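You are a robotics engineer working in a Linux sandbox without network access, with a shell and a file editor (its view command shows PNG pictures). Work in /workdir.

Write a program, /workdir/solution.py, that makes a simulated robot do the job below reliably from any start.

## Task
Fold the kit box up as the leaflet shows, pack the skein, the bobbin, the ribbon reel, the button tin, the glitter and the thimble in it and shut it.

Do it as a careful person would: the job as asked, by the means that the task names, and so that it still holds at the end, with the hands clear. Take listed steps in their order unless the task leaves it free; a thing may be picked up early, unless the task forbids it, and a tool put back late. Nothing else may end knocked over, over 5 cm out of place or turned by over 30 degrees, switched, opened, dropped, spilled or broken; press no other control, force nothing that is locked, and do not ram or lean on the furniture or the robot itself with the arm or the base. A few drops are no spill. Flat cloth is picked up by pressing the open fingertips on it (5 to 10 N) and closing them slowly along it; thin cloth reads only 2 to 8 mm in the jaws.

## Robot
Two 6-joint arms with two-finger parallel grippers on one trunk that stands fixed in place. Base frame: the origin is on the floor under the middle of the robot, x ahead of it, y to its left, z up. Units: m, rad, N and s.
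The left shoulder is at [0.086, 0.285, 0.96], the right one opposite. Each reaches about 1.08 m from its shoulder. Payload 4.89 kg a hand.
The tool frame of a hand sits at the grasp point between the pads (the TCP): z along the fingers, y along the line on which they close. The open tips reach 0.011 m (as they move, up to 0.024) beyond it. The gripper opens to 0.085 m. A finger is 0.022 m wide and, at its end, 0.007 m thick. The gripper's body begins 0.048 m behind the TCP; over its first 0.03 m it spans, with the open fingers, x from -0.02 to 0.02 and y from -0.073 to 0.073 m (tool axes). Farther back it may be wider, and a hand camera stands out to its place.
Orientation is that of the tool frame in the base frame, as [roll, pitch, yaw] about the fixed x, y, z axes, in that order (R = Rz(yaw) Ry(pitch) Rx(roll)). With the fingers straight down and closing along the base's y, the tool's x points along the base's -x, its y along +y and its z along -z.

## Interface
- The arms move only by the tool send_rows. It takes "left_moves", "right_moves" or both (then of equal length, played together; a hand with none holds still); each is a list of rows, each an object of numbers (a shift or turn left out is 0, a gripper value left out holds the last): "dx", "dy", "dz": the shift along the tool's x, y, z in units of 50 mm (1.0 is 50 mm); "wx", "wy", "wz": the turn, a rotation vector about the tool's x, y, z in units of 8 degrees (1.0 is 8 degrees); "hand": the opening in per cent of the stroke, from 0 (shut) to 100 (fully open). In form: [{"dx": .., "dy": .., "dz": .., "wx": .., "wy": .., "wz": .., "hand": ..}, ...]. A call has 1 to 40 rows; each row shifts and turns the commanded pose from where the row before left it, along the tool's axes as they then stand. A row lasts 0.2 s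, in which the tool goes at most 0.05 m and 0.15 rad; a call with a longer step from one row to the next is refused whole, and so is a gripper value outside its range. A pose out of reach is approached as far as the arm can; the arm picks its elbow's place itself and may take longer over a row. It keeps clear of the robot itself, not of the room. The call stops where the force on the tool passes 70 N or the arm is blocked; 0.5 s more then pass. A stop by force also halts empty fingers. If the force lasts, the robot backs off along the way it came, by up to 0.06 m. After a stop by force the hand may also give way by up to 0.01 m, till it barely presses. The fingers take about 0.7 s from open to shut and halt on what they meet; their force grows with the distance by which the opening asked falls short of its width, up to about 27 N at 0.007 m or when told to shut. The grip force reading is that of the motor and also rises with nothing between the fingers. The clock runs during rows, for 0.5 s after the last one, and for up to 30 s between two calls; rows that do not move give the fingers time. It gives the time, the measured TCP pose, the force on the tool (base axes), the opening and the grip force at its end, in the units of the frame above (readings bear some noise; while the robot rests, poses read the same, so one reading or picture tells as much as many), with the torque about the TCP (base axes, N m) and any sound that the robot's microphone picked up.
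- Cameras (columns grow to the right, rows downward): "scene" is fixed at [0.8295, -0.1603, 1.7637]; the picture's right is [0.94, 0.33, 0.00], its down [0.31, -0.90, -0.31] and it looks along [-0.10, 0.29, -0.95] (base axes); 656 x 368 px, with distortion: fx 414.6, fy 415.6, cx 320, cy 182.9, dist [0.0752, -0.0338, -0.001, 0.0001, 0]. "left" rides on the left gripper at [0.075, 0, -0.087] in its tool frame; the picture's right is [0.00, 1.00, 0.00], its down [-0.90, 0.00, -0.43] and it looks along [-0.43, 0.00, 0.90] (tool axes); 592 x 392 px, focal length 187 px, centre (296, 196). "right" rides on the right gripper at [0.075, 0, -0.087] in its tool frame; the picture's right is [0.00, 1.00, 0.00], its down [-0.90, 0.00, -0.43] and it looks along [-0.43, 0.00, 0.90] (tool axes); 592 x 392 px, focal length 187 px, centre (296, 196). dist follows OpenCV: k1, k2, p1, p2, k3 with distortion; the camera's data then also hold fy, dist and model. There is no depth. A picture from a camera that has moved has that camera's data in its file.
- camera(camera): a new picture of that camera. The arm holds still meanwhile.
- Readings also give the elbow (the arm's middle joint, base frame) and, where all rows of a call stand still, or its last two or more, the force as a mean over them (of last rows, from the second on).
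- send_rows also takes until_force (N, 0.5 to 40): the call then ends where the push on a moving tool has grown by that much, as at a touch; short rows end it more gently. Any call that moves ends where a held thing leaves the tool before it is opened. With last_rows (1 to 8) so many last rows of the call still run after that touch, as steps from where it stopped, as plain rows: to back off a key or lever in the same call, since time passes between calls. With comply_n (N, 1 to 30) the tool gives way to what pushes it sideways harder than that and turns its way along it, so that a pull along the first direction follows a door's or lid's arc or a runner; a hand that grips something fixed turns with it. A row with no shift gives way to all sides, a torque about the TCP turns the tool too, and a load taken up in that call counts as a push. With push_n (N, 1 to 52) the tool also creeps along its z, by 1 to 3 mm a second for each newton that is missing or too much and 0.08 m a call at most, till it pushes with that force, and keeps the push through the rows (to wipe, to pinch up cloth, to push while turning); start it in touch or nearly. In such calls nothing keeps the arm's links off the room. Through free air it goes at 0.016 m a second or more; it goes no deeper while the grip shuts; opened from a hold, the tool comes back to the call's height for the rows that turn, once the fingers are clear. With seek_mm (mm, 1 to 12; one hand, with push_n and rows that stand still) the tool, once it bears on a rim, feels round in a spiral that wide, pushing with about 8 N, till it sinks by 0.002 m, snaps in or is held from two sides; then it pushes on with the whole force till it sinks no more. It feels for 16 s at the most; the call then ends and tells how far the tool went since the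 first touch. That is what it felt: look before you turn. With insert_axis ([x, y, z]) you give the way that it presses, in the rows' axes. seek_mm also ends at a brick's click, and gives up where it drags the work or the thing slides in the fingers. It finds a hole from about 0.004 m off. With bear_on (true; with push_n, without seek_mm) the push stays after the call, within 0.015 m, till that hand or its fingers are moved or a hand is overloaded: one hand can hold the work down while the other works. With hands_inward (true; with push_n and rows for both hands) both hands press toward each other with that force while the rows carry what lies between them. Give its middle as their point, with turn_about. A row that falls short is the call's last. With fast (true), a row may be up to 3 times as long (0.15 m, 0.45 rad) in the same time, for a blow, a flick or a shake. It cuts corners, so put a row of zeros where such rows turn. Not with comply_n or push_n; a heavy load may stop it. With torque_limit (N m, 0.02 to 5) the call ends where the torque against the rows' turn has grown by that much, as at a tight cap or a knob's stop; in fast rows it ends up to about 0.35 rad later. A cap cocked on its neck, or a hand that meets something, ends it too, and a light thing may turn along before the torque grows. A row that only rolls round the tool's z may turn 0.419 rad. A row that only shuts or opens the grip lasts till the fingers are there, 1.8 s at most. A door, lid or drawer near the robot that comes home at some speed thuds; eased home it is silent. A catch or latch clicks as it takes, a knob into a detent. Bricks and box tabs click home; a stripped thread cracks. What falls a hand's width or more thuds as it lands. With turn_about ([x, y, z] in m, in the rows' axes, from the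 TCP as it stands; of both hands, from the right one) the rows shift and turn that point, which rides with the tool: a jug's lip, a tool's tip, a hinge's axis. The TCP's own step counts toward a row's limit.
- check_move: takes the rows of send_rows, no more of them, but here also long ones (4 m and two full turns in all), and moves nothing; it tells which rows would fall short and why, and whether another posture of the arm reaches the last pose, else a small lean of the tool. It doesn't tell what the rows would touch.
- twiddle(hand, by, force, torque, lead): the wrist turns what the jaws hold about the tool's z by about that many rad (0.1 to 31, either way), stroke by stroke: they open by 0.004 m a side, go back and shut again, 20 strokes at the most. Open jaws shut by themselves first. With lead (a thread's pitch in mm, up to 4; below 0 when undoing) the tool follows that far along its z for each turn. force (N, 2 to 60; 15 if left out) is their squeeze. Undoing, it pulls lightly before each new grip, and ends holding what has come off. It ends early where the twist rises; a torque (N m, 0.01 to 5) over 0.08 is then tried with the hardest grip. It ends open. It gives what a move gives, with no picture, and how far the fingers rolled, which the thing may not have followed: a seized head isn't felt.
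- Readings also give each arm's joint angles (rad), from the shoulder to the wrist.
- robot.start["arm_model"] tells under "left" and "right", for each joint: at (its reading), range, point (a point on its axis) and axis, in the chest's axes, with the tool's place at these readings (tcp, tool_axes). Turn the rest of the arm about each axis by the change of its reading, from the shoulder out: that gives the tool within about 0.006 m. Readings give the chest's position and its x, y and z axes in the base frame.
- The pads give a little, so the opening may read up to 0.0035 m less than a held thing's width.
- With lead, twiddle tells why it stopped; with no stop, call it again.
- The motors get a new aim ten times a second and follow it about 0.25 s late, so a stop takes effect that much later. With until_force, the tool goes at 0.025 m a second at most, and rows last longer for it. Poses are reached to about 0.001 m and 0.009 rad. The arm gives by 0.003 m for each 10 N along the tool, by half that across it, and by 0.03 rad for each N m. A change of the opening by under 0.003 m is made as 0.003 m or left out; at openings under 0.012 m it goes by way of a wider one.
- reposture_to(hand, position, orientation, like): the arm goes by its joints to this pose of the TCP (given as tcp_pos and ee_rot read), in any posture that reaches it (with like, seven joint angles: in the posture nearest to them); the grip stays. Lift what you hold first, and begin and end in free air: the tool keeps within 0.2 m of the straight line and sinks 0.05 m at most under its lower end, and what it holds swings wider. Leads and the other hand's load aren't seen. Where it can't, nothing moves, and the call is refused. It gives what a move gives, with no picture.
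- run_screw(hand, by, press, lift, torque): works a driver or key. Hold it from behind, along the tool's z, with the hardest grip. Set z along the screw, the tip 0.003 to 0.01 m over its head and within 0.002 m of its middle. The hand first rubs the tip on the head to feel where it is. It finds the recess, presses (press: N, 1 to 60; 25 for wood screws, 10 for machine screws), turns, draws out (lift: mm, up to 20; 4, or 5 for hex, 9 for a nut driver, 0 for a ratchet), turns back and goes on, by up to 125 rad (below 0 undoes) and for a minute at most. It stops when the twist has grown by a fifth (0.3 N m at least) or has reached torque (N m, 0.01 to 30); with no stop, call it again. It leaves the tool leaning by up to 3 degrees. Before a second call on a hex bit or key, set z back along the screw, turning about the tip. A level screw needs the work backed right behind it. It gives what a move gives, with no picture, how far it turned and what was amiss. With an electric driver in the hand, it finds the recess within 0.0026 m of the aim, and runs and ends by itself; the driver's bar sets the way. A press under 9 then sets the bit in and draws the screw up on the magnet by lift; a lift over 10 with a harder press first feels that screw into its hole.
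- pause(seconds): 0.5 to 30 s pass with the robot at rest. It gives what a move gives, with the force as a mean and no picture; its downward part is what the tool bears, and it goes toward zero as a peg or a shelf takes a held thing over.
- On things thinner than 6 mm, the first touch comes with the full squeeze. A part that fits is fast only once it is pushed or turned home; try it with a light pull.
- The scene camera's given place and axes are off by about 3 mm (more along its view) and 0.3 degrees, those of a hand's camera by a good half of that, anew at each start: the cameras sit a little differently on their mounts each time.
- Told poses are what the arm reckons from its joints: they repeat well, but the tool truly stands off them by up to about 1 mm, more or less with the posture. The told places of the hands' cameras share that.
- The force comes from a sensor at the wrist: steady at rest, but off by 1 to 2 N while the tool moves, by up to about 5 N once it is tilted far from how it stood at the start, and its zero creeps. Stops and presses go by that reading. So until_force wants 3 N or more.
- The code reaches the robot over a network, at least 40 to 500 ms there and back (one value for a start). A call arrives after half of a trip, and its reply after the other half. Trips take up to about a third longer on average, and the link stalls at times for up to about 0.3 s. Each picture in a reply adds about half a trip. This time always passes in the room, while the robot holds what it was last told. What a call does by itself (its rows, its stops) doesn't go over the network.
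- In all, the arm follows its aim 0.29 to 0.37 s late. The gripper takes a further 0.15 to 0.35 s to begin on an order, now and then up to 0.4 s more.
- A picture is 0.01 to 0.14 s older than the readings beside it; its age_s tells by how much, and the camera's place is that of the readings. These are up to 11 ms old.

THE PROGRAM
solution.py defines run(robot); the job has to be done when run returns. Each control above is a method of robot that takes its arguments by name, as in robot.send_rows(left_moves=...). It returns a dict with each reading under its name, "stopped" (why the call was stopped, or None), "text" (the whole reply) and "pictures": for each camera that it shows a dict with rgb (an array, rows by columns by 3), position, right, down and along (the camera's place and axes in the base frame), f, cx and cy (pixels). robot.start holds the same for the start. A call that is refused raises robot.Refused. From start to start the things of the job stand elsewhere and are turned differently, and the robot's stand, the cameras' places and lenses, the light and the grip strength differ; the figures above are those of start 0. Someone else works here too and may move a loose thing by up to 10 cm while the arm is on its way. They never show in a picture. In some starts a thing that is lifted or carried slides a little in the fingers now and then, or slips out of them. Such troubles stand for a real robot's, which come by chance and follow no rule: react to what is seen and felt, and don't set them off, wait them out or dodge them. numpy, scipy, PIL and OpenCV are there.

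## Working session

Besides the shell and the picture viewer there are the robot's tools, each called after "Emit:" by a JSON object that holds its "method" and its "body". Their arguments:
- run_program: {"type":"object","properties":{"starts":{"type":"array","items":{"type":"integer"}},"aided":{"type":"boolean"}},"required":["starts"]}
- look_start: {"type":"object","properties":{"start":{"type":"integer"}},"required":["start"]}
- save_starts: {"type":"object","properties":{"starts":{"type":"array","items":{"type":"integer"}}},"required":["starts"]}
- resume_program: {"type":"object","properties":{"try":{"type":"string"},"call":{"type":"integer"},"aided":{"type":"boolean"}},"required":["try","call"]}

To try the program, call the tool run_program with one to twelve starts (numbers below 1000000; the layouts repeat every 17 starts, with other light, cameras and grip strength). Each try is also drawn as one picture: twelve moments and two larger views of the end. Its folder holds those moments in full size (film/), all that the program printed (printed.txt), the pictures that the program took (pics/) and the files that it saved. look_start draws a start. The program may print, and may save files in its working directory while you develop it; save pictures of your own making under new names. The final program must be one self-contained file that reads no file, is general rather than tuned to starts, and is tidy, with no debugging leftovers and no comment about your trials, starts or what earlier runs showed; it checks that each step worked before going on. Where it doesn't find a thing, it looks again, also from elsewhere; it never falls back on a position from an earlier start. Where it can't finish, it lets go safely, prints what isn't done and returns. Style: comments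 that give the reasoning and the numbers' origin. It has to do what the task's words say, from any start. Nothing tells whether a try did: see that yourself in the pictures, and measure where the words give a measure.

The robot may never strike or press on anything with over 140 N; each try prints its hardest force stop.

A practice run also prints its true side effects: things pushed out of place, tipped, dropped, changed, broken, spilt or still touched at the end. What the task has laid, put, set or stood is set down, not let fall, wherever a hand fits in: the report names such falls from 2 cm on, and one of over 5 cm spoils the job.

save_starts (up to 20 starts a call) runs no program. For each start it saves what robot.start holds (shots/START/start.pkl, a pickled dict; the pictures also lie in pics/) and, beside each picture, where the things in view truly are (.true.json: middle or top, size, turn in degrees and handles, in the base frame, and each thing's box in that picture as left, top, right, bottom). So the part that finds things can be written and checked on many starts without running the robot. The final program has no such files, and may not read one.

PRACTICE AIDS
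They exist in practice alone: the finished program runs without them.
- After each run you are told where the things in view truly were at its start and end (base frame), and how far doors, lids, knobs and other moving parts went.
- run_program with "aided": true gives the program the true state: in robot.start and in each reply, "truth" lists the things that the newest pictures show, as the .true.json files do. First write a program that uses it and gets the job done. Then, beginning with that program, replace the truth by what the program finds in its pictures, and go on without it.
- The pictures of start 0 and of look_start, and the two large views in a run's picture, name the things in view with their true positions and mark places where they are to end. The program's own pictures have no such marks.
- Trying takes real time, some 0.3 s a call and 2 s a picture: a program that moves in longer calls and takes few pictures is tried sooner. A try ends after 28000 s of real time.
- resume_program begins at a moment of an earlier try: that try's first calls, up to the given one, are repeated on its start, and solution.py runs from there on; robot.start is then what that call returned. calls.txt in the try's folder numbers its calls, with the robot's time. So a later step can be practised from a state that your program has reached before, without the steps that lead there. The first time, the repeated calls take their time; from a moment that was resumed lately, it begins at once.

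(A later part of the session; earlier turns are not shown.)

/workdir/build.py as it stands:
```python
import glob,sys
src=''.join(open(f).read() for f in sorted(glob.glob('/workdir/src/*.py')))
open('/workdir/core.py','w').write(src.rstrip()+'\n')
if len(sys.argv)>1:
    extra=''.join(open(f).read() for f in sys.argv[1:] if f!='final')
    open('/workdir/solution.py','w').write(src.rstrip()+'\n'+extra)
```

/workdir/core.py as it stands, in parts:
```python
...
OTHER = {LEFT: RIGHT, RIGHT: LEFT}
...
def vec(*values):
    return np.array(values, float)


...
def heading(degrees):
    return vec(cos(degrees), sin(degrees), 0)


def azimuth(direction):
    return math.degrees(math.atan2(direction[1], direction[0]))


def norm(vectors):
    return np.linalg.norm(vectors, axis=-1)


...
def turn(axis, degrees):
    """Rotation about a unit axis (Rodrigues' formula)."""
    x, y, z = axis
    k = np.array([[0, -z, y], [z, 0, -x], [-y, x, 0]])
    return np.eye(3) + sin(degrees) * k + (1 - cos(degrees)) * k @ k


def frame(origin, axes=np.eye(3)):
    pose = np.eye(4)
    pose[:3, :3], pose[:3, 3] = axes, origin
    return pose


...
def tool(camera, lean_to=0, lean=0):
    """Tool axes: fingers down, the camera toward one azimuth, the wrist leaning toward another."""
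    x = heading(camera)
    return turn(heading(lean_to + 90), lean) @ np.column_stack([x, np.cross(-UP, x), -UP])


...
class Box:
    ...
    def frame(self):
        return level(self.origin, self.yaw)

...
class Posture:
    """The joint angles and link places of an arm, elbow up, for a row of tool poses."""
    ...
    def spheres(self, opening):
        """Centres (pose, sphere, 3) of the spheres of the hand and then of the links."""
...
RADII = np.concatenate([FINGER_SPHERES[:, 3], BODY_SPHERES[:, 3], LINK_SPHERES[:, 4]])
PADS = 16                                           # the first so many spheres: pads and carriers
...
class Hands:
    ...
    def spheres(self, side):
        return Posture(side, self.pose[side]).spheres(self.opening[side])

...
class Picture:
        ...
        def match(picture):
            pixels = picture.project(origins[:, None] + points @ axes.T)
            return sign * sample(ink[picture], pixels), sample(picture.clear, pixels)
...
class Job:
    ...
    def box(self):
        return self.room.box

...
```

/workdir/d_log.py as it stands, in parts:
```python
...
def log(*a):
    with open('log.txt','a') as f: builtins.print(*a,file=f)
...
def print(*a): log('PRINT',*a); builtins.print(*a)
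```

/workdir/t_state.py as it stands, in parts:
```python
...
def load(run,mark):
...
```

```bash
cd /workdir; cat t_state.py; cat src/f_room.py; sed -n 1,110p src/g_things.py; cat t_reach3.py
```

```text
# load a saved state offline: job=load(run,mark)
from dev import *
import core,pickle
from fake import Fake
def load(run,mark):
    st=pickle.load(open(f'/workdir/runs/{run}/states.pkl','rb'))[mark]
    j=Job(Fake(0)); j.__dict__.update(st['job']); j.room.__dict__.update(st['room'])
    o,y,a=st['room']['box']; j.room.box=Box(o,y); j.room.box.angle=a
    j.room.things={}
    for n,d in st['room']['things'].items(): t=Thing.__new__(Thing); t.__dict__.update(d); t.lies=0<t.tip<180; j.room.things[n]=t
    j.hands.pose,j.hands.opening,j.hands.zero=st['pose'],st['opening'],st['zero']
    return j
# ---------------------------------------------------------------------------------------------
# Finding the table and the leaflet
# ---------------------------------------------------------------------------------------------

def best_place(score, middle, yaw, far, wide):
    """The level frame that scores best within `far` of `middle` and `wide` of `yaw`, on ever finer
    grids.  score(origins, axes, step) rates many origins for one turn."""
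    step = 18
    while step > 0.5:
        offsets = span(-far, far, step)
        origins = grid(frame(middle), offsets, offsets).reshape(-1, 3)
        best = -np.inf
        for angle in yaw + span(-wide, wide, step / 4):
            scores = score(origins, turn(UP, angle), step)
            if scores.max() > best:
                best, found = scores.max(), (origins[scores.argmax()], angle)
        (middle, yaw), far, wide, step = found, 2 * step, step / 2, step / 2
    return level(middle, yaw), best


def mean_seen(pictures, values):
    """For each row, the mean over its points of what the pictures that show them give.
    values(picture) returns them, and how clear the view of each is."""
    pairs = [values(picture) for picture in pictures]
    total = sum(value * clear for value, clear in pairs)
    return (total / np.maximum(sum(clear for _, clear in pairs), 1)).mean(1)


def find_table(pictures, box):
    """The table's near right corner, from the fall in brightness over its near and right edge.
    The blank lies roughly along the table with its lid toward the robot."""
    edge = np.array([(x, 0, 0, 0, 1, 0) for x in span(20, 700, 40)]
                    + [(0, y, 0, 1, 0, 0) for y in span(20, 660, 40)])
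    # The brightest channel makes the red card as bright as the table.
    light = {picture: np.log(picture.rgb.max(2) + 15) for picture in pictures}

    def score(origins, axes, step):
        def fall(picture):
            inner, outer = (picture.project(origins[:, None] + (edge[:, :3] + way * edge[:, 3:])
                                            @ axes.T) for way in vec(1, -1) * max(step, 1.5))
            value = sample(light[picture], inner) - sample(light[picture], outer)
            clear = sample(picture.clear, inner) * sample(picture.clear, outer)
            return value.clip(-0.6, 0.6), clear
        return mean_seen(pictures, fall)

    return best_place(score, carry(box.frame, (-400, -200, 0)), box.yaw, 330, 45)[0]


# The middles of the leaflet's eleven drawings, and bare paper between and around them: x along the
# foot from its middle, y up the board.
DRAWINGS = [(-153, 219), (-53, 225), (49, 224), (148, 224), (-152, 140), (-51, 141), (50, 140),
            (152, 137), (-152, 51), (-25, 51), (128, 46)]
BARE_PAPER = [(-103, 200), (-2, 200), (99, 200), (-205, 180), (205, 180), (-100, 100), (0, 100),
              (100, 100), (-92, 20), (62, 50), (195, 50), (-205, 90), (0, 280), (-150, 275)]


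def find_leaflet(pictures, box):
    """The leaflet's frame, from the pattern of its red drawings; None if that is not seen."""
    points = np.insert(np.array(DRAWINGS + BARE_PAPER, float), 2, 0, axis=1)
    points = points @ turn((1, 0, 0), 90 - LEAFLET_LEAN).T
    sign = np.repeat([1, -1], [len(DRAWINGS), len(BARE_PAPER)])
    ink = {}
    for picture in pictures:
        # Blurred by about 14 on the board, a drawing is reddest at its middle.
        blur = 14 * picture.focal[0] / max(norm(picture.pose[:3, 3] - box.origin), 350)
        red = np.clip((picture.redness - 0.06) / 0.08, 0, 1) * picture.clear
        ink[picture] = (2 * cv2.GaussianBlur(red, (0, 0), blur)
                        / np.maximum(cv2.GaussianBlur(picture.clear, (0, 0), blur), 0.1) - 1)

    def score(origins, axes, step):
        def match(picture):
            pixels = picture.project(origins[:, None] + points @ axes.T)
            return sign * sample(ink[picture], pixels), sample(picture.clear, pixels)
        return mean_seen(pictures, match)

    leaflet, match = best_place(score, box.origin, 0, 560, 180)
    return leaflet if match > 0.55 else None


# ---------------------------------------------------------------------------------------------
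# The six things
# ---------------------------------------------------------------------------------------------

# Length, width and height of each, in the order of packing; all but the skein stand on end.
SIZES = {'skein': (81, 35, 32), 'bobbin': (28, 28, 27), 'ribbon reel': (46, 46, 19),
         'button tin': (42, 42, 21), 'glitter': (32, 32, 24), 'thimble': (20, 20, 22)}
# The angle of its axis from upright, at first and then as it may land after a slip: on its side,
# upside down or, being long enough, leaning on a wall.
TIPS = {name: (90, 45) if name == 'skein' else (0, 90, 180) for name in SIZES}

# Paints, read off close pictures: red, green and blue in per cent of the table's brightness, and
# the share of the ground's colour that a shiny face mirrors.
GROUND, MIRROR, STEEL, GLEAM = (0, 0, 0, 1), (0, 0, 0, 0.75), (80, 83, 90, 0), (40, 44, 54, 0.5)
WHITE, COOL, BAND = (133, 133, 137, 0), (124, 129, 140, 0), (43, 62, 53, 0)
WOOD, THREAD, HOLE = (107, 89, 67, 0), (10, 35, 15, 0), (50, 45, 40, 0)
RIBBON, PRINT, BLUE, GOLD = (50, 17, 17, 0), (125, 105, 108, 0), (45, 54, 88, 0), (93, 76, 38, 0)
SHADED, SATIN = (35, 36, 38, 0.45), (70, 22, 25, 0)     # white that faces sideways; lit ribbon
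MOTLEY = (45, 54, 88, -0.05)    # a share below zero marks print that is left out of comparisons
SHINE = (134, 134, 138, 0)      # a highlight: a spot on the thimble's dome, or a streak on its side

# Each thing is round about one axis.  Its profile lists rims on that axis: how far along it, the
# radius, and the paint of the band that leads there.
PROFILES = {
    'skein': [(0, 3, COOL), (3, 8, COOL), (11, 14, COOL), (25, 17, COOL), (56, 17, BAND),
              (70, 14, COOL), (78, 8, COOL), (81, 3, COOL)],
    'bobbin': [(0, 3, HOLE), (0, 14, WOOD), (2.5, 14, WOOD), (2.5, 12, WOOD), (24.5, 12, THREAD),
               (24.5, 14, WOOD), (27, 14, WOOD), (27, 2.5, WOOD), (27, 0, HOLE)],
    'ribbon reel': [(0, 23, COOL), (1, 21, COOL), (18, 21, RIBBON), (19, 23, WHITE),
                    (19, 21.5, WHITE), (19, 19.5, PRINT), (19, 5, WHITE), (19, 0, HOLE)],
    'button tin': [(0, 20, STEEL), (19, 21, MIRROR), (21, 20, STEEL), (21, 18, WHITE),
                   (21, 13, BLUE), (21, 0, MOTLEY)],
    'glitter': [(0, 15.5, GOLD), (24, 16, GOLD), (24, 13.5, GOLD), (24, 0, WHITE)],
    'thimble': [(0, 9.5, MIRROR), (17, 7, MIRROR), (21, 5, STEEL), (22, 0, STEEL),
                (15, 3.5, SHINE)],
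    # Lying down, a thing has its ends in the shade, and its side catches the lamp.
    'lying ribbon reel': [(0, 23, SHADED), (1.5, 23, WHITE), (1.5, 21, SHADED), (17.5, 21, SATIN),
                          (17.5, 23, SHADED), (19, 23, WHITE), (19, 21.5, WHITE), (19, 0, SHADED)],
    'lying button tin': [(0, 20, MIRROR), (21, 21, GLEAM), (21, 20, STEEL), (21, 0, MIRROR)],
    'lying glitter': [(0, 15.5, MIRROR), (24, 16, GOLD), (24, 15, GOLD), (24, 0, MIRROR)],
    'lying thimble': [(0, 9.5, MIRROR), (17, 7.5, MIRROR), (22, 2.5, MIRROR), (2, 2.3, SHINE)]}
RING = np.array([heading(angle) for angle in range(0, 360, 15)])


class Thing:
    """One of the six things.  Its frame is level and under its middle; its axis tips toward x."""

    def __init__(self, name, pose, tip, stripes=7):
        self.name, self.frame, self.tip, self.lies = name, pose, tip, 0 < tip < 180
        self.length, self.width, self.height = SIZES[name]
        # Lying, the tin mirrors the lamps in stripes along its axis.
        self.stripes = stripes if self.lies and name == 'button tin' else 1
        if tip == 45:
            self.length = self.height = self.width + (self.length - self.width) * sin(tip)
        elif self.lies and name != 'skein':
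            self.length, self.height = max(self.height, self.width), self.width

    def middle(self):
        return self.frame[:3, 3] + UP * self.height / 2

    def solid(self):
        return Solid(shifted(self.frame, UP * self.height / 2),
                     ((self.length - self.width) / 2, 0, self.height / 2), self.width / 2)

    def moved(self, pose):
        thing = copy.copy(self)
        thing.frame = pose
        return thing

    def turned(self, angles):
        return [self.moved(self.frame @ level(0 * UP, angle)) for angle in angles]

    def outline(self, poses):
        """Points round its foot and along the middle of that, for each of these poses."""
        along = span(-1, 1, 0.5)[:, None, None] * vec((self.length - self.width) / 2, 0, 0)
        ring = np.vstack([RING[1::2] * self.width / 2, 0 * UP])
        points = np.unique((along + ring).reshape(-1, 3), axis=0)
        return points @ poses[:, :3, :3].transpose(0, 2, 1) + poses[:, None, :3, 3]

    def drawn(self, eye, cell):
        """Its paints as seen from `eye` on the level through its middle, at `cell` a pixel.  Its
        middle is the picture's."""
        lying = self.lies and PROFILES.get('lying ' + self.name)
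        heights, radii, paints = zip(*(lying or PROFILES[self.name]))
        heights = vec(*heights) - max(heights) / 2
        axes = self.frame[:3, :3] @ turn((0, 1, 0), self.tip)
        rims = (vec(*radii)[:, None, None] * RING + heights[:, None, None] * UP) @ axes.T
        eye = eye - self.middle()
        flat = (eye + (rims - eye) * eye[2] / (eye[2] - rims[..., 2:]))[..., :2] / cell
        size = 2 * math.ceil(np.abs(flat).max() + 7 / cell) + 1
        # Painted three times too large, for smooth edges.  Bands far from the eye come first, of
        # those on one face the outer ones, and a highlight last.
        image = np.full((3 * size, 3 * size, 4), GROUND, np.float32)
        corners = np.round(16 * (3 * flat + 1.5 * size - 0.5)).astype(np.int32)
        bands = [[max(i - 1, 0), i] for i in range(len(paints))]
        bands.sort(key=lambda band: (paints[band[1]] == SHINE,
                                     -abs(heights[band] - eye @ axes[:, 2]).min(),
                                     -max(radii[i] for i in band)))
        for band in bands:
            hull = cv2.convexHull(corners[band].reshape(-1, 2))
            cv2.fillConvexPoly(image, hull, paints[band[1]], shift=4)
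        return cv2.resize(image, (size, size), interpolation=cv2.INTER_AREA)


def level_view(room, picture, points):
    """The colours that a picture shows at a level grid of points, and where the table, the box's
    card and the floor should be behind these.  Elsewhere arms, leaflet or box hide them."""
    eye, pixels = picture.pose[:3, 3], picture.project(points)
    rays, clear = points - eye, sample(picture.clear, pixels) > 0.9
    table = room.inside(eye + rays * (room.top - eye[2]) / rays[..., 2:]) > 3.5
from dev import *
for y in (290,420,150):
  for lean in (30,44,51,58,65,72,80):
    best=(0,)
    for cam in range(-40,41,2):
        xs=np.arange(1000,1200,1.); P=np.array([frame(vec(x,y,760),tool(cam,cam+180,lean)) for x in xs]); p=Posture(LEFT,P); ok=p.spare>1
        if ok.any() and xs[ok].max()>best[0]: best=(xs[ok].max(),cam,p.joints[ok][-1].round(2))
    print(y,lean,best)
```

```bash
cd /workdir; cat src/d_hands.py
```

```text
# ---------------------------------------------------------------------------------------------
# The room and the moves in it
# ---------------------------------------------------------------------------------------------

TABLE_SIZE = vec(912, 700)
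LEAFLET_SIZE, LEAFLET_LEAN = vec(420, 297), 28      # an A3 board, leaning back on a strut
PLATE = Solid(frame(vec(0, 0, 750)), (150, 520, 50))  # what the arms stand on


class Room:
    """What is known to stand where."""

    def __init__(self):
        self.top = 740.0        # a usual table height; pictures and then a touch correct it
        self.table = None       # frame at its near right corner, x along its right edge
        self.leaflet = None     # frame at the middle of its foot, x along the foot
        self.box = None
        self.things = {}

    def board(self):
        """The leaflet's face: x along its foot and y up its slope."""
        return self.leaflet @ frame(vec(0, 0, 0), turn((1, 0, 0), 90 - LEAFLET_LEAN))

    def inside(self, points):
        """How far inside the table's edges points lie, seen from above."""
        flat = carry(invert(self.table), points)[..., :2]
        return np.minimum(flat, TABLE_SIZE - flat).min(-1)

    def fixed_solids(self):
        solids = [PLATE]
        if self.table is not None:
            # The table stands in a corner, with walls behind its far and its left edge.
            length, width = TABLE_SIZE
            solids += [Solid(self.table @ frame(vec(length + 510, 0, 0)), (500, 2000, 2000)),
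                       Solid(self.table @ frame(vec(0, width + 520, 0)), (2000, 500, 2000))]
        if self.leaflet is None:
            # Till the leaflet is found, it might stand anywhere.
            return solids + [Solid(frame(vec(1200, 0, self.top)), (950, 2000, 270))]
        # Grown by 6, as its place is known less well than that of the box.
        width, height = LEAFLET_SIZE / 2
        return solids + [
            Solid(self.board() @ frame(vec(0, height, -3)), (width + 6, height + 6, 8)),
            Solid(self.leaflet @ frame(vec(0, 160, 125)), (width + 6, 45, 130))]

    def gap(self, spheres, touch=None, shapes=None):
        """The least gap between an arm and the room, for each pose.

        `touch` names what the hand is at work on.  It is bound to be near that, so such gaps count
        fourfold, and the pads may meet the table (and the card, if that is what they work on).
        `shapes` are the states of the box to keep clear of, if not the present one.
        """
        def gaps(solids, part=slice(None)):
            distances = [solid.distance(spheres[:, part]) - RADII[part] for solid in solids]
            return np.min(distances, axis=(0, 2)) if distances else np.inf

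        boxes = [self.box] if shapes is None else shapes
        panels = [solid for box in boxes if box for solid in box.solids()]
        table = (spheres[..., 2] - self.top - RADII)[:, PADS if touch else 0:].min(1)
        near = np.minimum(table, gaps(panels, slice(PADS if touch == 'card' else 0, None)))
        things = gaps([thing.solid() for thing in self.things.values()], slice(HAND))
        return np.minimum(np.minimum(near * (4 if touch else 1), gaps(self.fixed_solids())),
                          things * (4 if touch == 'things' else 1))

    def clearance(self, points):
        """The least distance from each row of points to what stands on the table."""
        solids = self.fixed_solids() + self.box.solids() + [t.solid() for t in self.things.values()]
        return np.min([solid.distance(points).min(-1) for solid in solids], axis=0)


def gap_between(one, other, hands=True):
    """The least gap between two arms; without `hands`, hand against hand is left out.  The links'
    housings are cylinders, whose rims stand some 15 out of the spheres."""
    gaps = sphere_gaps(one, RADII, other, RADII) - 15
    gaps[..., :HAND, :HAND] += 15 if hands else np.inf
    return gaps.min((-1, -2))


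def own_gap(spheres):
    """The least gap between a hand and its own arm, from the shoulder to the forearm."""
    arm = slice(HAND, -6)
    return sphere_gaps(spheres[:, :HAND], RADII[:HAND], spheres[:, arm], RADII[arm]).min((1, 2))


class Hands:
    """Both hands in a rehearsal: moves are only checked, and the least gap is kept.

    A track is a list of poses, or of (pose, opening) where the jaws are to move as well.
    """

    live = False
    clicks = 0          # how many have been heard
    ROW_TURN = 8        # just under the 0.15 rad that a row may turn
    CHECK_STEP = 15     # poses are checked this far apart; less than a finger is wide
    STIFFNESS = 2.8     # N for each mm that the tool is held back from its aim

    def __init__(self, room, pose, opening):
        self.room, self.pose, self.opening = room, dict(pose), dict(opening)
        self.least, self.spare, self.swept, self.first = np.inf, np.inf, [], {}

    def spheres(self, side):
        return Posture(side, self.pose[side]).spheres(self.opening[side])

    def steps(self, tracks, step):
        """Cut tracks into steps of equal number: {side: (poses, openings)}."""
        out = {side: ([self.pose[side]], [self.opening[side]]) for side in tracks}
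        for ways in zip(*tracks.values()):
            ways = [way if isinstance(way, tuple) else (way, out[side][1][-1])
                    for side, way in zip(tracks, ways)]
            sizes = [apart(out[side][0][-1], pose) for side, (pose, _) in zip(tracks, ways)]
            count = max(math.ceil(max(far / step, angle / self.ROW_TURN, 1) - 1e-6)
                        for far, angle in sizes)
            for side, (pose, opening) in zip(tracks, ways):
                out[side][0].extend(between(out[side][0][-1], pose, count))
                out[side][1].extend([opening] * count)
        return {side: (np.array(poses), np.array(openings, float))
                for side, (poses, openings) in out.items()}

    def move(self, tracks, step=30, touch=None, shapes=None, close=False, until_force=None):
        """Move along tracks by `step` a row.  `touch` and `shapes` are as in Room.gap; `close`
        marks work where the hands are nearer to each other than their spheres can tell.  Returns
        whether the move was ended by meeting `until_force`."""
        bodies = {}
        for side, (poses, openings) in self.steps(tracks, self.CHECK_STEP).items():
            posture = Posture(side, poses)
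            self.spare = min(self.spare, posture.spare.min())
            if self.spare < 1 or not posture.smooth():
                raise NoWay(f'out of the {side} arm\'s reach')
            bodies[side] = spheres = posture.spheres(openings)
            self.least = min(self.least, self.room.gap(spheres, touch, shapes).min(),
                             own_gap(spheres).min())
            self.pose[side], self.opening[side] = poses[-1], openings[-1]
            self.swept.append(spheres)
        if len(self.pose) == 2:
            left, right = (bodies[s] if s in bodies else self.spheres(s) for s in (LEFT, RIGHT))
            self.least = min(self.least, gap_between(left, right, not close).min())
        if self.least < 0:
            raise NoWay('something is in the way')
        return False

    def go(self, side, *track, **how):
        return self.move({side: track}, **how)

    def nudge(self, side, shift, **how):
        return self.go(side, shifted(self.pose[side], shift), **how)

    def grip(self, side, opening, touch='card', **how):
        self.go(side, (self.pose[side], opening), touch=touch, **how)

    def travel(self, goals, **how):
        """Bring hands through free air to {side: (pose, opening)}."""
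        for side, (pose, opening) in goals.items():
            self.pose[side], self.opening[side] = pose, opening
            self.first.setdefault(side, (pose, opening))
        self.move({side: [goal] for side, goal in goals.items()}, **how)

    def measured(self, side):
        """Where the tool is; in a rehearsal, where it was sent."""
        return self.pose[side]

    def width(self, side):
        """What the jaws read; in a rehearsal, what was asked."""
        return self.opening[side]

    def force(self, side):
        """The force on a hand; none in a rehearsal."""
        return np.zeros(3)

    def wait(self, seconds):
        """Stand still; nothing to rehearse."""

    def press(self, side, direction, force, within):
        """Go on or back along `direction` till the push is `force`; nothing to rehearse."""

    def holds(self, side, force=4):
        """Whether the jaws press on something with this force; in a rehearsal they do."""
        return True

    def expect_hold(self, side, least, most):
        """Check that the jaws hold something of a width in this range; nothing to rehearse."""

    def expect_height(self, side, least, most):
        """The same for the height over the table at which something holds the tips up."""

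    def route(self, side, goal, opening):
        """Poses that lead through free air to `goal`, or None.

        Place, lean and the last joint's angle are blended, so the hand turns the way round that
        does not meet that joint's stop.  Tried in turn: straight there; up, over and down; and
        the same by way of a chance point.
        """
        ends = Posture(side, [self.pose[side], goal])
        first, last = ends.poses[:, :3, 3]
        widest, other = max(opening, self.opening[side]), self.spheres(OTHER[side])
        twist = math.degrees(abs(ends.joints[1, 5] - ends.joints[0, 5]))
        twist += math.degrees(math.acos(min(1, ends.poses[0, :3, 2] @ goal[:3, 2])))

        def gaps(posture):
            spheres = posture.spheres(widest)
            return np.min([self.room.gap(spheres), gap_between(spheres, other), own_gap(spheres)],
                          axis=0)

        def through(knots):
            # The hand turns on the middle legs only, and the way is cut finely enough to check.
            run = np.cumsum([0, *norm(np.diff(knots[1:-1], axis=0)) + 1e-3])
            turned = np.concatenate([[0], run / run[-1], [1]])
            cost = np.maximum(norm(np.diff(knots, axis=0)) / 20, np.diff(turned) * twist / 5)
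            cost = np.cumsum([0, *cost + 1e-3])
            at = span(0, cost[-1], 1)
            share = np.interp(at, cost, turned)[:, None]
            z = (1 - share) * ends.poses[0, :3, 2] + share * goal[:3, 2]
            z /= norm(z)[:, None]
            y = np.cross(z, (1, 0, 0))
            y /= norm(y)[:, None]
            poses = np.tile(np.eye(4), (len(at), 1, 1))
            poses[:, :3, :3] = np.stack([np.cross(y, z), y, z], axis=-1)
            poses[:, :3, 3] = np.column_stack([np.interp(at, cost, k) for k in knots.T])
            return Posture(side, poses).rolled_to(np.interp(share[:, 0], (0, 1), ends.joints[:, 5]))

        chance, at_ends, best = np.random.default_rng(0), gaps(ends), (-np.inf, None)
        for attempt in range(250 if at_ends[1] > -3 else 0):
            rise = (0, 0, 60, 130, 220)[attempt] if attempt < 5 else chance.uniform(0, 300)
            height = max(first[2], last[2]) + rise
            knots = np.array([first, (*first[:2], height), (*last[:2], height), last])
            if attempt == 0:
                knots = np.array([first, first, last, last])
            elif attempt >= 5:
                knots[1:3, 2] = chance.uniform((first[2], last[2]), height + 1)
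                knots[1:3] += chance.normal(0, (30, 30, 0), (2, 3)) * (attempt % 2)
                aside = knots[1:3].mean(0) + chance.normal(0, (170, 170, 50))
                knots = np.insert(knots, 2, aside, axis=0)
            posture = Posture(side, through(knots))
            if posture.spare.min() < min(1, ends.spare.min()) - 0.2:
                continue
            # 25 free on the way, or 10 at a pinch; near an end that has less, the gap has to grow.
            places, free = posture.poses[:, :3, 3], gaps(posture)
            need = np.minimum(at_ends[0] + norm(places - first) / 6,
                              at_ends[1] + norm(places - last) / 6).clip(max=25)
            short = (free - need).min()
            if short > best[0] and (free > np.minimum(need - 6, 10)).all():
                best = short, posture.poses
            if short > -2 or attempt > 60 and best[0] > -6:
                break
        return best[1]


class RealHands(Hands):
    """Both hands of the robot."""

    live = True

    def __init__(self, robot, room):
        self.robot, self.reply = robot, robot.start
        super().__init__(room, {side: self.measured(side) for side in OTHER},
                         {side: self.width(side) for side in OTHER})
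        self.zero = {side: vec(*self.reply[f'{side}_ft_force']) for side in OTHER}

    def measured(self, side):
        axes = Rotation.from_euler('xyz', self.reply[f'{side}_ee_rot']).as_matrix()
        return frame(1000 * vec(*self.reply[f'{side}_tcp_pos']), axes)

    def width(self, side):
        return min(1000 * self.reply[f'{side}_width'], STROKE)

    def force(self, side):
        return vec(*self.reply[f'{side}_ft_force']) - self.zero[side]

    def call(self, control, **arguments):
        try:
            reply = getattr(self.robot, control)(**arguments)
        except self.robot.Refused as refusal:
            raise Trouble(f'the robot refused a call: {refusal}') from None
        self.clicks += sum(line.count('click') for line in reply['text'].splitlines()
                           if line.startswith('heard'))
        if control != 'camera':     # that one brings no readings
            self.reply = reply
        return reply

    def wait(self, seconds):
        self.call('pause', seconds=seconds)

    def move(self, tracks, step=30, touch=None, shapes=None, close=False, until_force=None):
        steps, rows = self.steps(tracks, step), {}
        for side, (poses, openings) in steps.items():
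            posture = Posture(side, poses)
            if posture.spare[1:].min() < min(0.2, posture.spare[0]) or not posture.smooth():
                raise NoWay(f'out of the {side} arm\'s reach')
            rows[side] = []
            for i in range(1, len(poses)):
                change = invert(poses[i - 1]) @ poses[i]
                twist = Rotation.from_matrix(change[:3, :3]).as_rotvec(degrees=True)
                row = dict(zip(('dx', 'dy', 'dz', 'wx', 'wy', 'wz'),
                               [*(change[:3, 3] / 50).tolist(), *(twist / 8).tolist()]))
                if openings[i] != openings[i - 1]:
                    row['hand'] = float(np.clip(100 * openings[i] / STROKE, 0, 100))
                rows[side].append(row)
        count, options = len(poses) - 1, {'until_force': until_force} if until_force else {}
        holding = [side for side in OTHER if self.holds(side) and not close]
        for first in range(0, count, 40):
            last = min(first + 40, count)
            self.call('send_rows', **{f'{side}_moves': rows[side][first:last] for side in rows},
                      **options)
            for side, (poses, openings) in steps.items():
                self.pose[side], self.opening[side] = poses[last], openings[last]
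            stopped = self.reply['stopped']
            if not stopped:
                continue
            if until_force and 'as was asked' in stopped:
                # The robot then aims at the point of the way that the tool got to.
                for side, (poses, _) in steps.items():
                    fine = np.concatenate([between(*ends, 60) for ends in zip(poses, poses[1:])])
                    here = self.measured(side)
                    self.pose[side] = min(fine, key=lambda pose: sum(apart(pose, here)))
                return True
            # After any other stop, it aims at where the hands are.
            for side in OTHER:
                self.pose[side] = self.measured(side)
                if side not in holding:
                    self.opening[side] = self.width(side)
            carrying = any(np.ptp(steps[side][1]) == 0 for side in holding if side in steps)
            if 'left the tool' not in stopped or carrying:
                raise Trouble(stopped.split(';')[0])
            # It also says so when a soft thing gives way to jaws that close; the caller checks the
            # grip.  And when open jaws cease to touch the card with both fingers; that is no loss.
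            if all(np.allclose(poses[0], poses[-1]) and openings[-1] < openings[0]
                   for poses, openings in steps.values()):
                return False
            row = first + int(re.search(r'row (\d+)', stopped)[1])
            return self.move({side: list(zip(*steps[side]))[row:] for side in steps}, step,
                             close=close, until_force=until_force)
        return False

    def press(self, side, direction, force, within):
        for _ in range(6):
            missing = force + self.force(side) @ direction
            if abs(missing) < 0.15 * force or within <= 0:
                break
            further = np.clip(missing / self.STIFFNESS, -6, min(within, 6))
            self.nudge(side, further * direction, step=4)
            within -= further
        if -self.force(side) @ direction < 0.4 * force:
            raise Trouble(f'the {side} hand met nothing where it was to push')

    def holds(self, side, force=4):
        # Empty jaws read up to 2 N while they stand open, but the full force when they are shut.
        return self.width(side) > 1.5 and self.reply[f'{side}_grip_force'] > force

    def expect_hold(self, side, least, most):
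        if not self.holds(side):
            raise Trouble(f'the {side} jaws hold nothing')
        if not least <= self.width(side) <= most:
            raise Trouble(f'the {side} jaws read {self.width(side):.0f} mm, not {least} to {most}')

    def expect_height(self, side, least, most):
        height = carry(self.measured(side), TIP)[2] - self.room.top
        if not least <= height <= most:
            raise Trouble(f'the {side} hand rests {height:.0f} mm high, not {least} to {most}')

    def travel(self, goals, **how):
        goals = {side: (pose, opening) for side, (pose, opening) in goals.items()
                 if max(apart(self.pose[side], pose)) > 0.1 or opening != self.opening[side]}
        # One hand after the other, first the one whose goal is clear of where the other is now.
        # If each is in the other's way, both first go home.
        gaps = {side: gap_between(Posture(side, pose).spheres(opening), self.spheres(OTHER[side]))
                for side, (pose, opening) in goals.items()}
        order = sorted(goals, key=lambda side: -min(gaps[side][0], 25))
        direct = list(itertools.permutations((side, goals[side]) for side in order))
        detours = itertools.permutations((side, (self.home(side), self.opening[side]))
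                                         for side in order)
        for legs in direct + [detour + rest for detour in detours for rest in direct]:
            trial, routes = Hands(self.room, self.pose, self.opening), []
            for side, (pose, opening) in legs:
                routes.append(trial.route(side, pose, opening))
                if routes[-1] is None:
                    break
                trial.pose[side], trial.opening[side] = pose, opening
            else:
                for (side, (_, opening)), route in zip(legs, routes):
                    self.follow(side, route, opening)
                return
        raise NoWay('no free way for the arms')

    def home(self, side):
        """High in front of the arm's own shoulder, above all that stands on the table."""
        y = SHOULDER[1] if side == RIGHT else -SHOULDER[1]
        return frame(vec(420, y, self.room.top + 360), tool(180))

    def follow(self, side, poses, opening):
        """Play a finely cut route in rows of nearly full length, and check where it ended."""
        cost = np.cumsum([0] + [max(far / 44, angle / (self.ROW_TURN - 0.7)) + 1e-6 for far, angle
                                in map(apart, poses[:-1], poses[1:])])
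        track = []
        for at in span(0, cost[-1], 1)[1:-1]:
            i = np.searchsorted(cost, at) - 1
            fine = between(poses[i], poses[i + 1], 20)
            track.append(fine[min(19, int(20 * (at - cost[i]) / (cost[i + 1] - cost[i])))])
        # The last row stands still, so that the arm has settled for a picture.
        self.go(side, *[(pose, opening) for pose in track + [poses[-1]] * 2], step=49)
        for patience in (True, False):
            far, angle = apart(self.measured(side), self.pose[side])
            if far < 2.5 and angle < 1.2:       # twice what the arm is said to be good to
                break
            if patience:
                self.wait(0.7)
            else:
                # Rows are steps from the robot's own aim, and a stop has moved that.
                self.pose[side] = self.measured(side)
                if far > 15 or angle > 6:
                    raise Trouble(f'the {side} arm did not get where it was sent')
                self.go(side, poses[-1], poses[-1])
        self.zero[side] = vec(*self.reply[f'{side}_ft_force'])
```

```bash
cd /workdir; export OMP_NUM_THREADS=1 OPENBLAS_NUM_THREADS=1; python build.py; cat > t_reach5.py <<'E'
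from t_state import *
import time,sys
j=load('093_start97','pack the bobbin'); j.hands.live=False
print('table',j.room.table[:3,3],azimuth(j.room.table[:3,0]),'box',j.box.origin,'leaflet',j.room.leaflet[:3,3],azimuth(j.room.leaflet[:3,0]))
for n,t in j.room.things.items(): print(n,t.frame[:3,3].round())
A=[(c,l,r) for c in range(0,360,5) for l in (44,51,58,65,72) for r in (0,)]
for y in (170,290,50,-50,420):
  out=[]
  for lean in (44,51,58,62,66,70):
    best=(0,)
    for side in OTHER:
     for cam in range(-60,61,3):
      for roll in (0,-10,10):
        xs=np.arange(1000,1200,2.); ax=turn(heading(cam),roll)@tool(cam,cam+180,lean)
        P=np.array([frame(vec(x,y,753)-12*ax[:,2],ax) for x in xs]); p=Posture(side,P); ok=p.spare>1
        if ok.any() and xs[ok].max()>best[0]:
            i=np.flatnonzero(ok)[-1]; sp=p.spheres(70)[i]; low=(sp[:,2]-740-RADII)
            best=(xs[ok].max(),side,cam,roll,p.joints[i].round(2),round(low[PADS:].min()))
    print(y,lean,best)
E
python t_reach5.py
```

```text
table [280.9   45.14 740.2 ] 0.0156131682423375 box [588.8  226.93 740.2 ] leaflet [766.61 502.2  740.2 ] 12.515625
ribbon reel [1036.  171.  740.]
button tin [778. 101. 740.]
glitter [946. 144. 740.]
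thimble [847. 173. 740.]
skein [587. 259. 743.]
bobbin [639. 264. 743.]
170 44 (np.float64(1098.0), 'left', -30, 10, array([0.06, 1.59, 0.2 , 2.56, 1.37, 2.69]), 26)
170 51 (np.float64(1106.0), 'left', -24, 10, array([0.07, 1.64, 0.19, 2.72, 1.41, 2.79]), 20)
170 58 (np.float64(1108.0), 'left', -24, 10, array([0.06, 1.68, 0.19, 2.87, 1.36, 2.8 ]), 8)
170 62 (np.float64(1106.0), 'left', -24, 10, array([0.05, 1.69, 0.2 , 2.97, 1.33, 2.81]), -11)
170 66 (np.float64(1102.0), 'left', -27, 10, array([0.03, 1.72, 0.19, 3.05, 1.24, 2.8 ]), -30)
170 70 (np.float64(1098.0), 'left', -21, 10, array([0.05, 1.74, 0.21, 3.16, 1.34, 2.87]), -50)
290 44 (np.float64(1120.0), 'left', -24, 10, array([-0.05,  1.6 ,  0.19,  2.55,  1.36,  2.68]), 26)
290 51 (np.float64(1126.0), 'left', -24, 10, array([-0.07,  1.63,  0.2 ,  2.7 ,  1.3 ,  2.7 ]), 20)
290 58 (np.float64(1128.0), 'left', -21, 10, array([-0.07,  1.67,  0.21,  2.87,  1.29,  2.76]), 8)
290 62 (np.float64(1128.0), 'left', -18, 10, array([-0.06,  1.7 ,  0.19,  2.96,  1.32,  2.81]), -11)
290 66 (np.float64(1124.0), 'left', -18, 10, array([-0.07,  1.72,  0.2 ,  3.06,  1.29,  2.82]), -30)
290 70 (np.float64(1120.0), 'left', -15, 10, array([-0.06,  1.74,  0.2 ,  3.16,  1.33,  2.87]), -50)
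50 44 (np.float64(1062.0), 'left', -36, 10, array([0.18, 1.6 , 0.19, 2.55, 1.38, 2.7 ]), 26)
50 51 (np.float64(1070.0), 'left', -30, 10, array([0.19, 1.64, 0.19, 2.72, 1.42, 2.8 ]), 20)
50 58 (np.float64(1072.0), 'left', -30, 10, array([0.18, 1.68, 0.19, 2.87, 1.37, 2.81]), 7)
50 62 (np.float64(1070.0), 'left', -30, 10, array([0.17, 1.69, 0.2 , 2.97, 1.34, 2.82]), -11)
50 66 (np.float64(1066.0), 'left', -33, 10, array([0.15, 1.72, 0.19, 3.05, 1.25, 2.81]), -30)
50 70 (np.float64(1062.0), 'left', -27, 10, array([0.18, 1.74, 0.2 , 3.16, 1.35, 2.88]), -50)
-50 44 (np.float64(1062.0), 'right', 30, -10, array([0.2 , 1.6 , 0.19, 2.57, 1.47, 2.79]), 26)
-50 51 (np.float64(1070.0), 'right', 30, -10, array([0.19, 1.64, 0.19, 2.72, 1.42, 2.8 ]), 20)
-50 58 (np.float64(1072.0), 'right', 27, -10, array([0.19, 1.68, 0.19, 2.88, 1.42, 2.85]), 7)
-50 62 (np.float64(1070.0), 'right', 24, -10, array([0.2 , 1.7 , 0.2 , 2.98, 1.46, 2.89]), -12)
-50 66 (np.float64(1066.0), 'right', 21, -10, array([0.21, 1.72, 0.2 , 3.08, 1.5 , 2.92]), -31)
-50 70 (np.float64(1062.0), 'right', 24, -10, array([0.19, 1.74, 0.2 , 3.16, 1.42, 2.9 ]), -50)
420 44 (np.float64(1128.0), 'left', -15, 10, array([-0.17,  1.6 ,  0.2 ,  2.56,  1.39,  2.71]), 26)
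420 51 (np.float64(1134.0), 'left', -18, 10, array([-0.19,  1.63,  0.19,  2.69,  1.29,  2.68]), 20)
420 58 (np.float64(1136.0), 'left', -15, 10, array([-0.19,  1.67,  0.2 ,  2.86,  1.28,  2.75]), 8)
420 62 (np.float64(1136.0), 'left', -9, 10, array([-0.18,  1.7 ,  0.2 ,  2.97,  1.36,  2.83]), -11)
420 66 (np.float64(1132.0), 'left', -12, 10, array([-0.2 ,  1.72,  0.19,  3.05,  1.27,  2.82]), -30)
420 70 (np.float64(1128.0), 'left', -9, 10, array([-0.19,  1.75,  0.19,  3.15,  1.3 ,  2.86]), -50)
```

```bash
cd /workdir; cat > t_starts.py <<'E'
import glob,json,numpy as np
rows=[]
for k in range(17):
    fs=glob.glob(f'shots/{k}/pics/*scene*.true.json')+glob.glob(f'shots/{k}/*scene*.true.json')
    if not fs: print(k,'none'); continue
    d=json.load(open(fs[0]))
    if k==0: print(str(d)[:600])
    L=d if isinstance(d,list) else d.get('things',d)
    o=[]
    for t in L:
        n=t.get('name'); p=t.get('middle') or t.get('top')
        if any(s in n for s in ('skein','bobbin','reel','tin','glitter','thimble')): o.append((round(p[0]*1000),round(p[1]*1000),n.split()[-1]))
    print(k,sorted(o)[::-1][:3])
E
python t_starts.py; grep -h "TRUE" runs/0[6-9]*/log.txt | head -0; grep -il "moved" runs/09*/* 2>/dev/null | head
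```

```text
{'time_s': 0.0, 'things': [{'name': 'kit box', 'centre': [0.626, 0.231, 0.741], 'size': [0.183, 0.173, 0.003], 'yaw': 103.0, 'tilt': 0, 'foot_top_z': [0.74, 0.743], 'box': [260, 113, 334, 184]}, {'name': 'skein', 'centre': [1.079, 0.239, 0.756], 'size': [0.081, 0.035, 0.032], 'yaw': -86.0, 'tilt': 0, 'foot_top_z': [0.74, 0.772], 'box': [459, 181, 476, 213]}, {'name': 'kit box inside', 'top': [0.625, 0.231, 0.743], 'size': [0.156, 0.136], 'yaw': 103.0}, {'name': 'bobbin', 'centre': [0.88, 0.362, 0.753], 'size': [0.028, 0.028, 0.027], 'yaw': 143.0, 'tilt': 0, 'foot_top_z': [0.74, 0.767], 'box': 
runs/090_start82/solution.py
runs/090_start83/solution.py
runs/090_start84/solution.py
runs/090_start85/solution.py
runs/090_start86/solution.py
runs/090_start87/solution.py
runs/090_start88/solution.py
runs/090_start89/solution.py
runs/090_start90/solution.py
runs/090_start91/solution.pyTraceback (most recent call last):
  File "/workdir/t_starts.py", line 12, in <module>
    if any(s in n for s in ('skein','bobbin','reel','tin','glitter','thimble')): o.append((round(p[0]*1000),round(p[1]*1000),n.split()[-1]))
                                                                                                 ~^^^
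TypeError: 'NoneType' object is not subscriptable
```

```bash
cd /workdir; cat > t_moves.py <<'E'
import glob,re,numpy as np
seen=set()
for f in sorted(glob.glob('runs/*/log.txt')):
    first={}; k=int(re.search(r'start(\d+)',f)[1])
    for l in open(f):
        m=re.match(r'\s+TRUE (skein|bobbin|ribbon reel|button tin|glitter|thimble) \[\s*(\S+)\s+(\S+)\s+(\S+)\]',l)
        if not m: continue
        n=m[1]; p=np.array([float(m[i]) for i in (2,3,4)])
        if n not in first: first[n]=p; continue
        if first[n] is None: continue
        d=p-first[n]
        if 25<np.hypot(*d[:2])<110 and abs(d[2])<3:
            if (k,n) not in seen: print(f[5:-8],k%17,n,first[n][:2],p[:2],round(np.hypot(*d[:2])),'true sh',round(np.hypot(p[0]-60,p[1]-420)),'nom',round(np.linalg.norm(p-(86,285,960))))
            seen.add((k,n))
        first[n]=None
E
python t_moves.py; sed -i "s/t.get('middle') or t.get('top')/t.get('centre') or t.get('top')/; s/    if k==0.*//" t_starts.py; python t_starts.py
```

```text
045_start1 1 bobbin [1035.  231.] [945. 230.] 90 true sh 905 nom 885
054_start2 2 skein [895. 447.] [834. 435.] 62 true sh 774 nom 790
054_start5 5 button tin [ 912. -537.] [ 917. -469.] 68 true sh 1235 nom 1142
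058_start9 9 glitter [1005.  353.] [926. 386.] 86 true sh 867 nom 871
060_start18 1 glitter [883. 357.] [964. 365.] 81 true sh 906 nom 906
060_start22 5 ribbon reel [ 824. -382.] [ 912. -342.] 97 true sh 1143 nom 1058
060_start27 10 button tin [ 890. -545.] [ 876. -514.] 34 true sh 1240 nom 1143
071_start34 0 bobbin [880. 362.] [795. 339.] 88 true sh 739 nom 741
071_start39 5 skein [ 952. -276.] [ 955. -339.] 63 true sh 1174 nom 1089
071_start50 16 skein [990. 381.] [906. 358.] 87 true sh 848 nom 848
074_start51 0 skein [1079.  239.] [1114.  302.] 72 true sh 1061 nom 1048
074_start52 1 ribbon reel [863. 223.] [948. 186.] 93 true sh 918 nom 893
078_start63 12 button tin [778. 100.] [740. 175.] 84 true sh 723 nom 696
078_start65 14 bobbin [906. 214.] [817. 234.] 91 true sh 780 nom 761
078_start65 14 ribbon reel [813. 187.] [742. 199.] 72 true sh 717 nom 694
078_start65 14 thimble [877. 165.] [800. 215.] 92 true sh 768 nom 748
078_start66 15 ribbon reel [900. 395.] [815. 415.] 87 true sh 755 nom 770
078_start67 16 thimble [836. 118.] [772. 132.] 66 true sh 768 nom 733
078_start69 1 button tin [846. 441.] [767. 482.] 89 true sh 710 nom 739
084_start70 2 skein [895. 447.] [872. 387.] 64 true sh 813 nom 818
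084_start71 3 skein [855. 314.] [892. 386.] 81 true sh 833 nom 838
084_start77 9 ribbon reel [874. 151.] [890. 209.] 60 true sh 856 nom 835
093_start100 15 glitter [871.  84.] [961.  74.] 91 true sh 965 nom 924
093_start103 1 ribbon reel [863. 223.] [850. 301.] 79 true sh 799 nom 793
093_start104 2 bobbin [984. 354.] [971. 299.] 57 true sh 919 nom 909
093_start97 12 ribbon reel [1036.  171.] [1113.  170.] 77 true sh 1082 nom 1055
093_start98 13 thimble [ 855. -537.] [ 898. -619.] 93 true sh 1335 nom 1233
0 [(1079, 239, 'skein'), (1035, 65, 'reel'), (1004, 141, 'thimble')]
1 [(1035, 231, 'bobbin'), (978, 419, 'skein'), (884, 356, 'glitter')]
2 [(1022, 235, 'reel'), (984, 354, 'bobbin'), (912, 226, 'glitter')]
3 [(1046, 244, 'bobbin'), (992, 306, 'glitter'), (992, 99, 'reel')]
4 [(1073, 248, 'reel'), (1056, 167, 'bobbin'), (1033, 342, 'skein')]
5 [(952, -276, 'skein'), (934, -405, 'glitter'), (912, -537, 'tin')]
6 [(1038, 133, 'bobbin'), (968, 151, 'glitter'), (964, 362, 'reel')]
7 [(975, -299, 'skein'), (908, -240, 'tin'), (866, -483, 'reel')]
8 [(1084, 242, 'skein'), (1009, 428, 'tin'), (939, 374, 'bobbin')]
9 [(1046, 108, 'thimble'), (1005, 353, 'glitter'), (948, 273, 'bobbin')]
10 [(1037, -368, 'thimble'), (951, -265, 'glitter'), (896, -304, 'reel')]
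11 [(915, 421, 'thimble'), (895, 527, 'glitter'), (895, 345, 'skein')]
12 [(1065, 251, 'bobbin'), (1036, 171, 'reel'), (946, 144, 'glitter')]
13 [(1062, -369, 'skein'), (964, -472, 'bobbin'), (931, -394, 'glitter')]
14 [(996, 185, 'skein'), (963, 277, 'glitter'), (955, 419, 'tin')]
15 [(1010, 157, 'tin'), (995, 98, 'thimble'), (968, 383, 'skein')]
16 [(1043, 114, 'reel'), (990, 381, 'skein'), (905, 427, 'glitter')]
```

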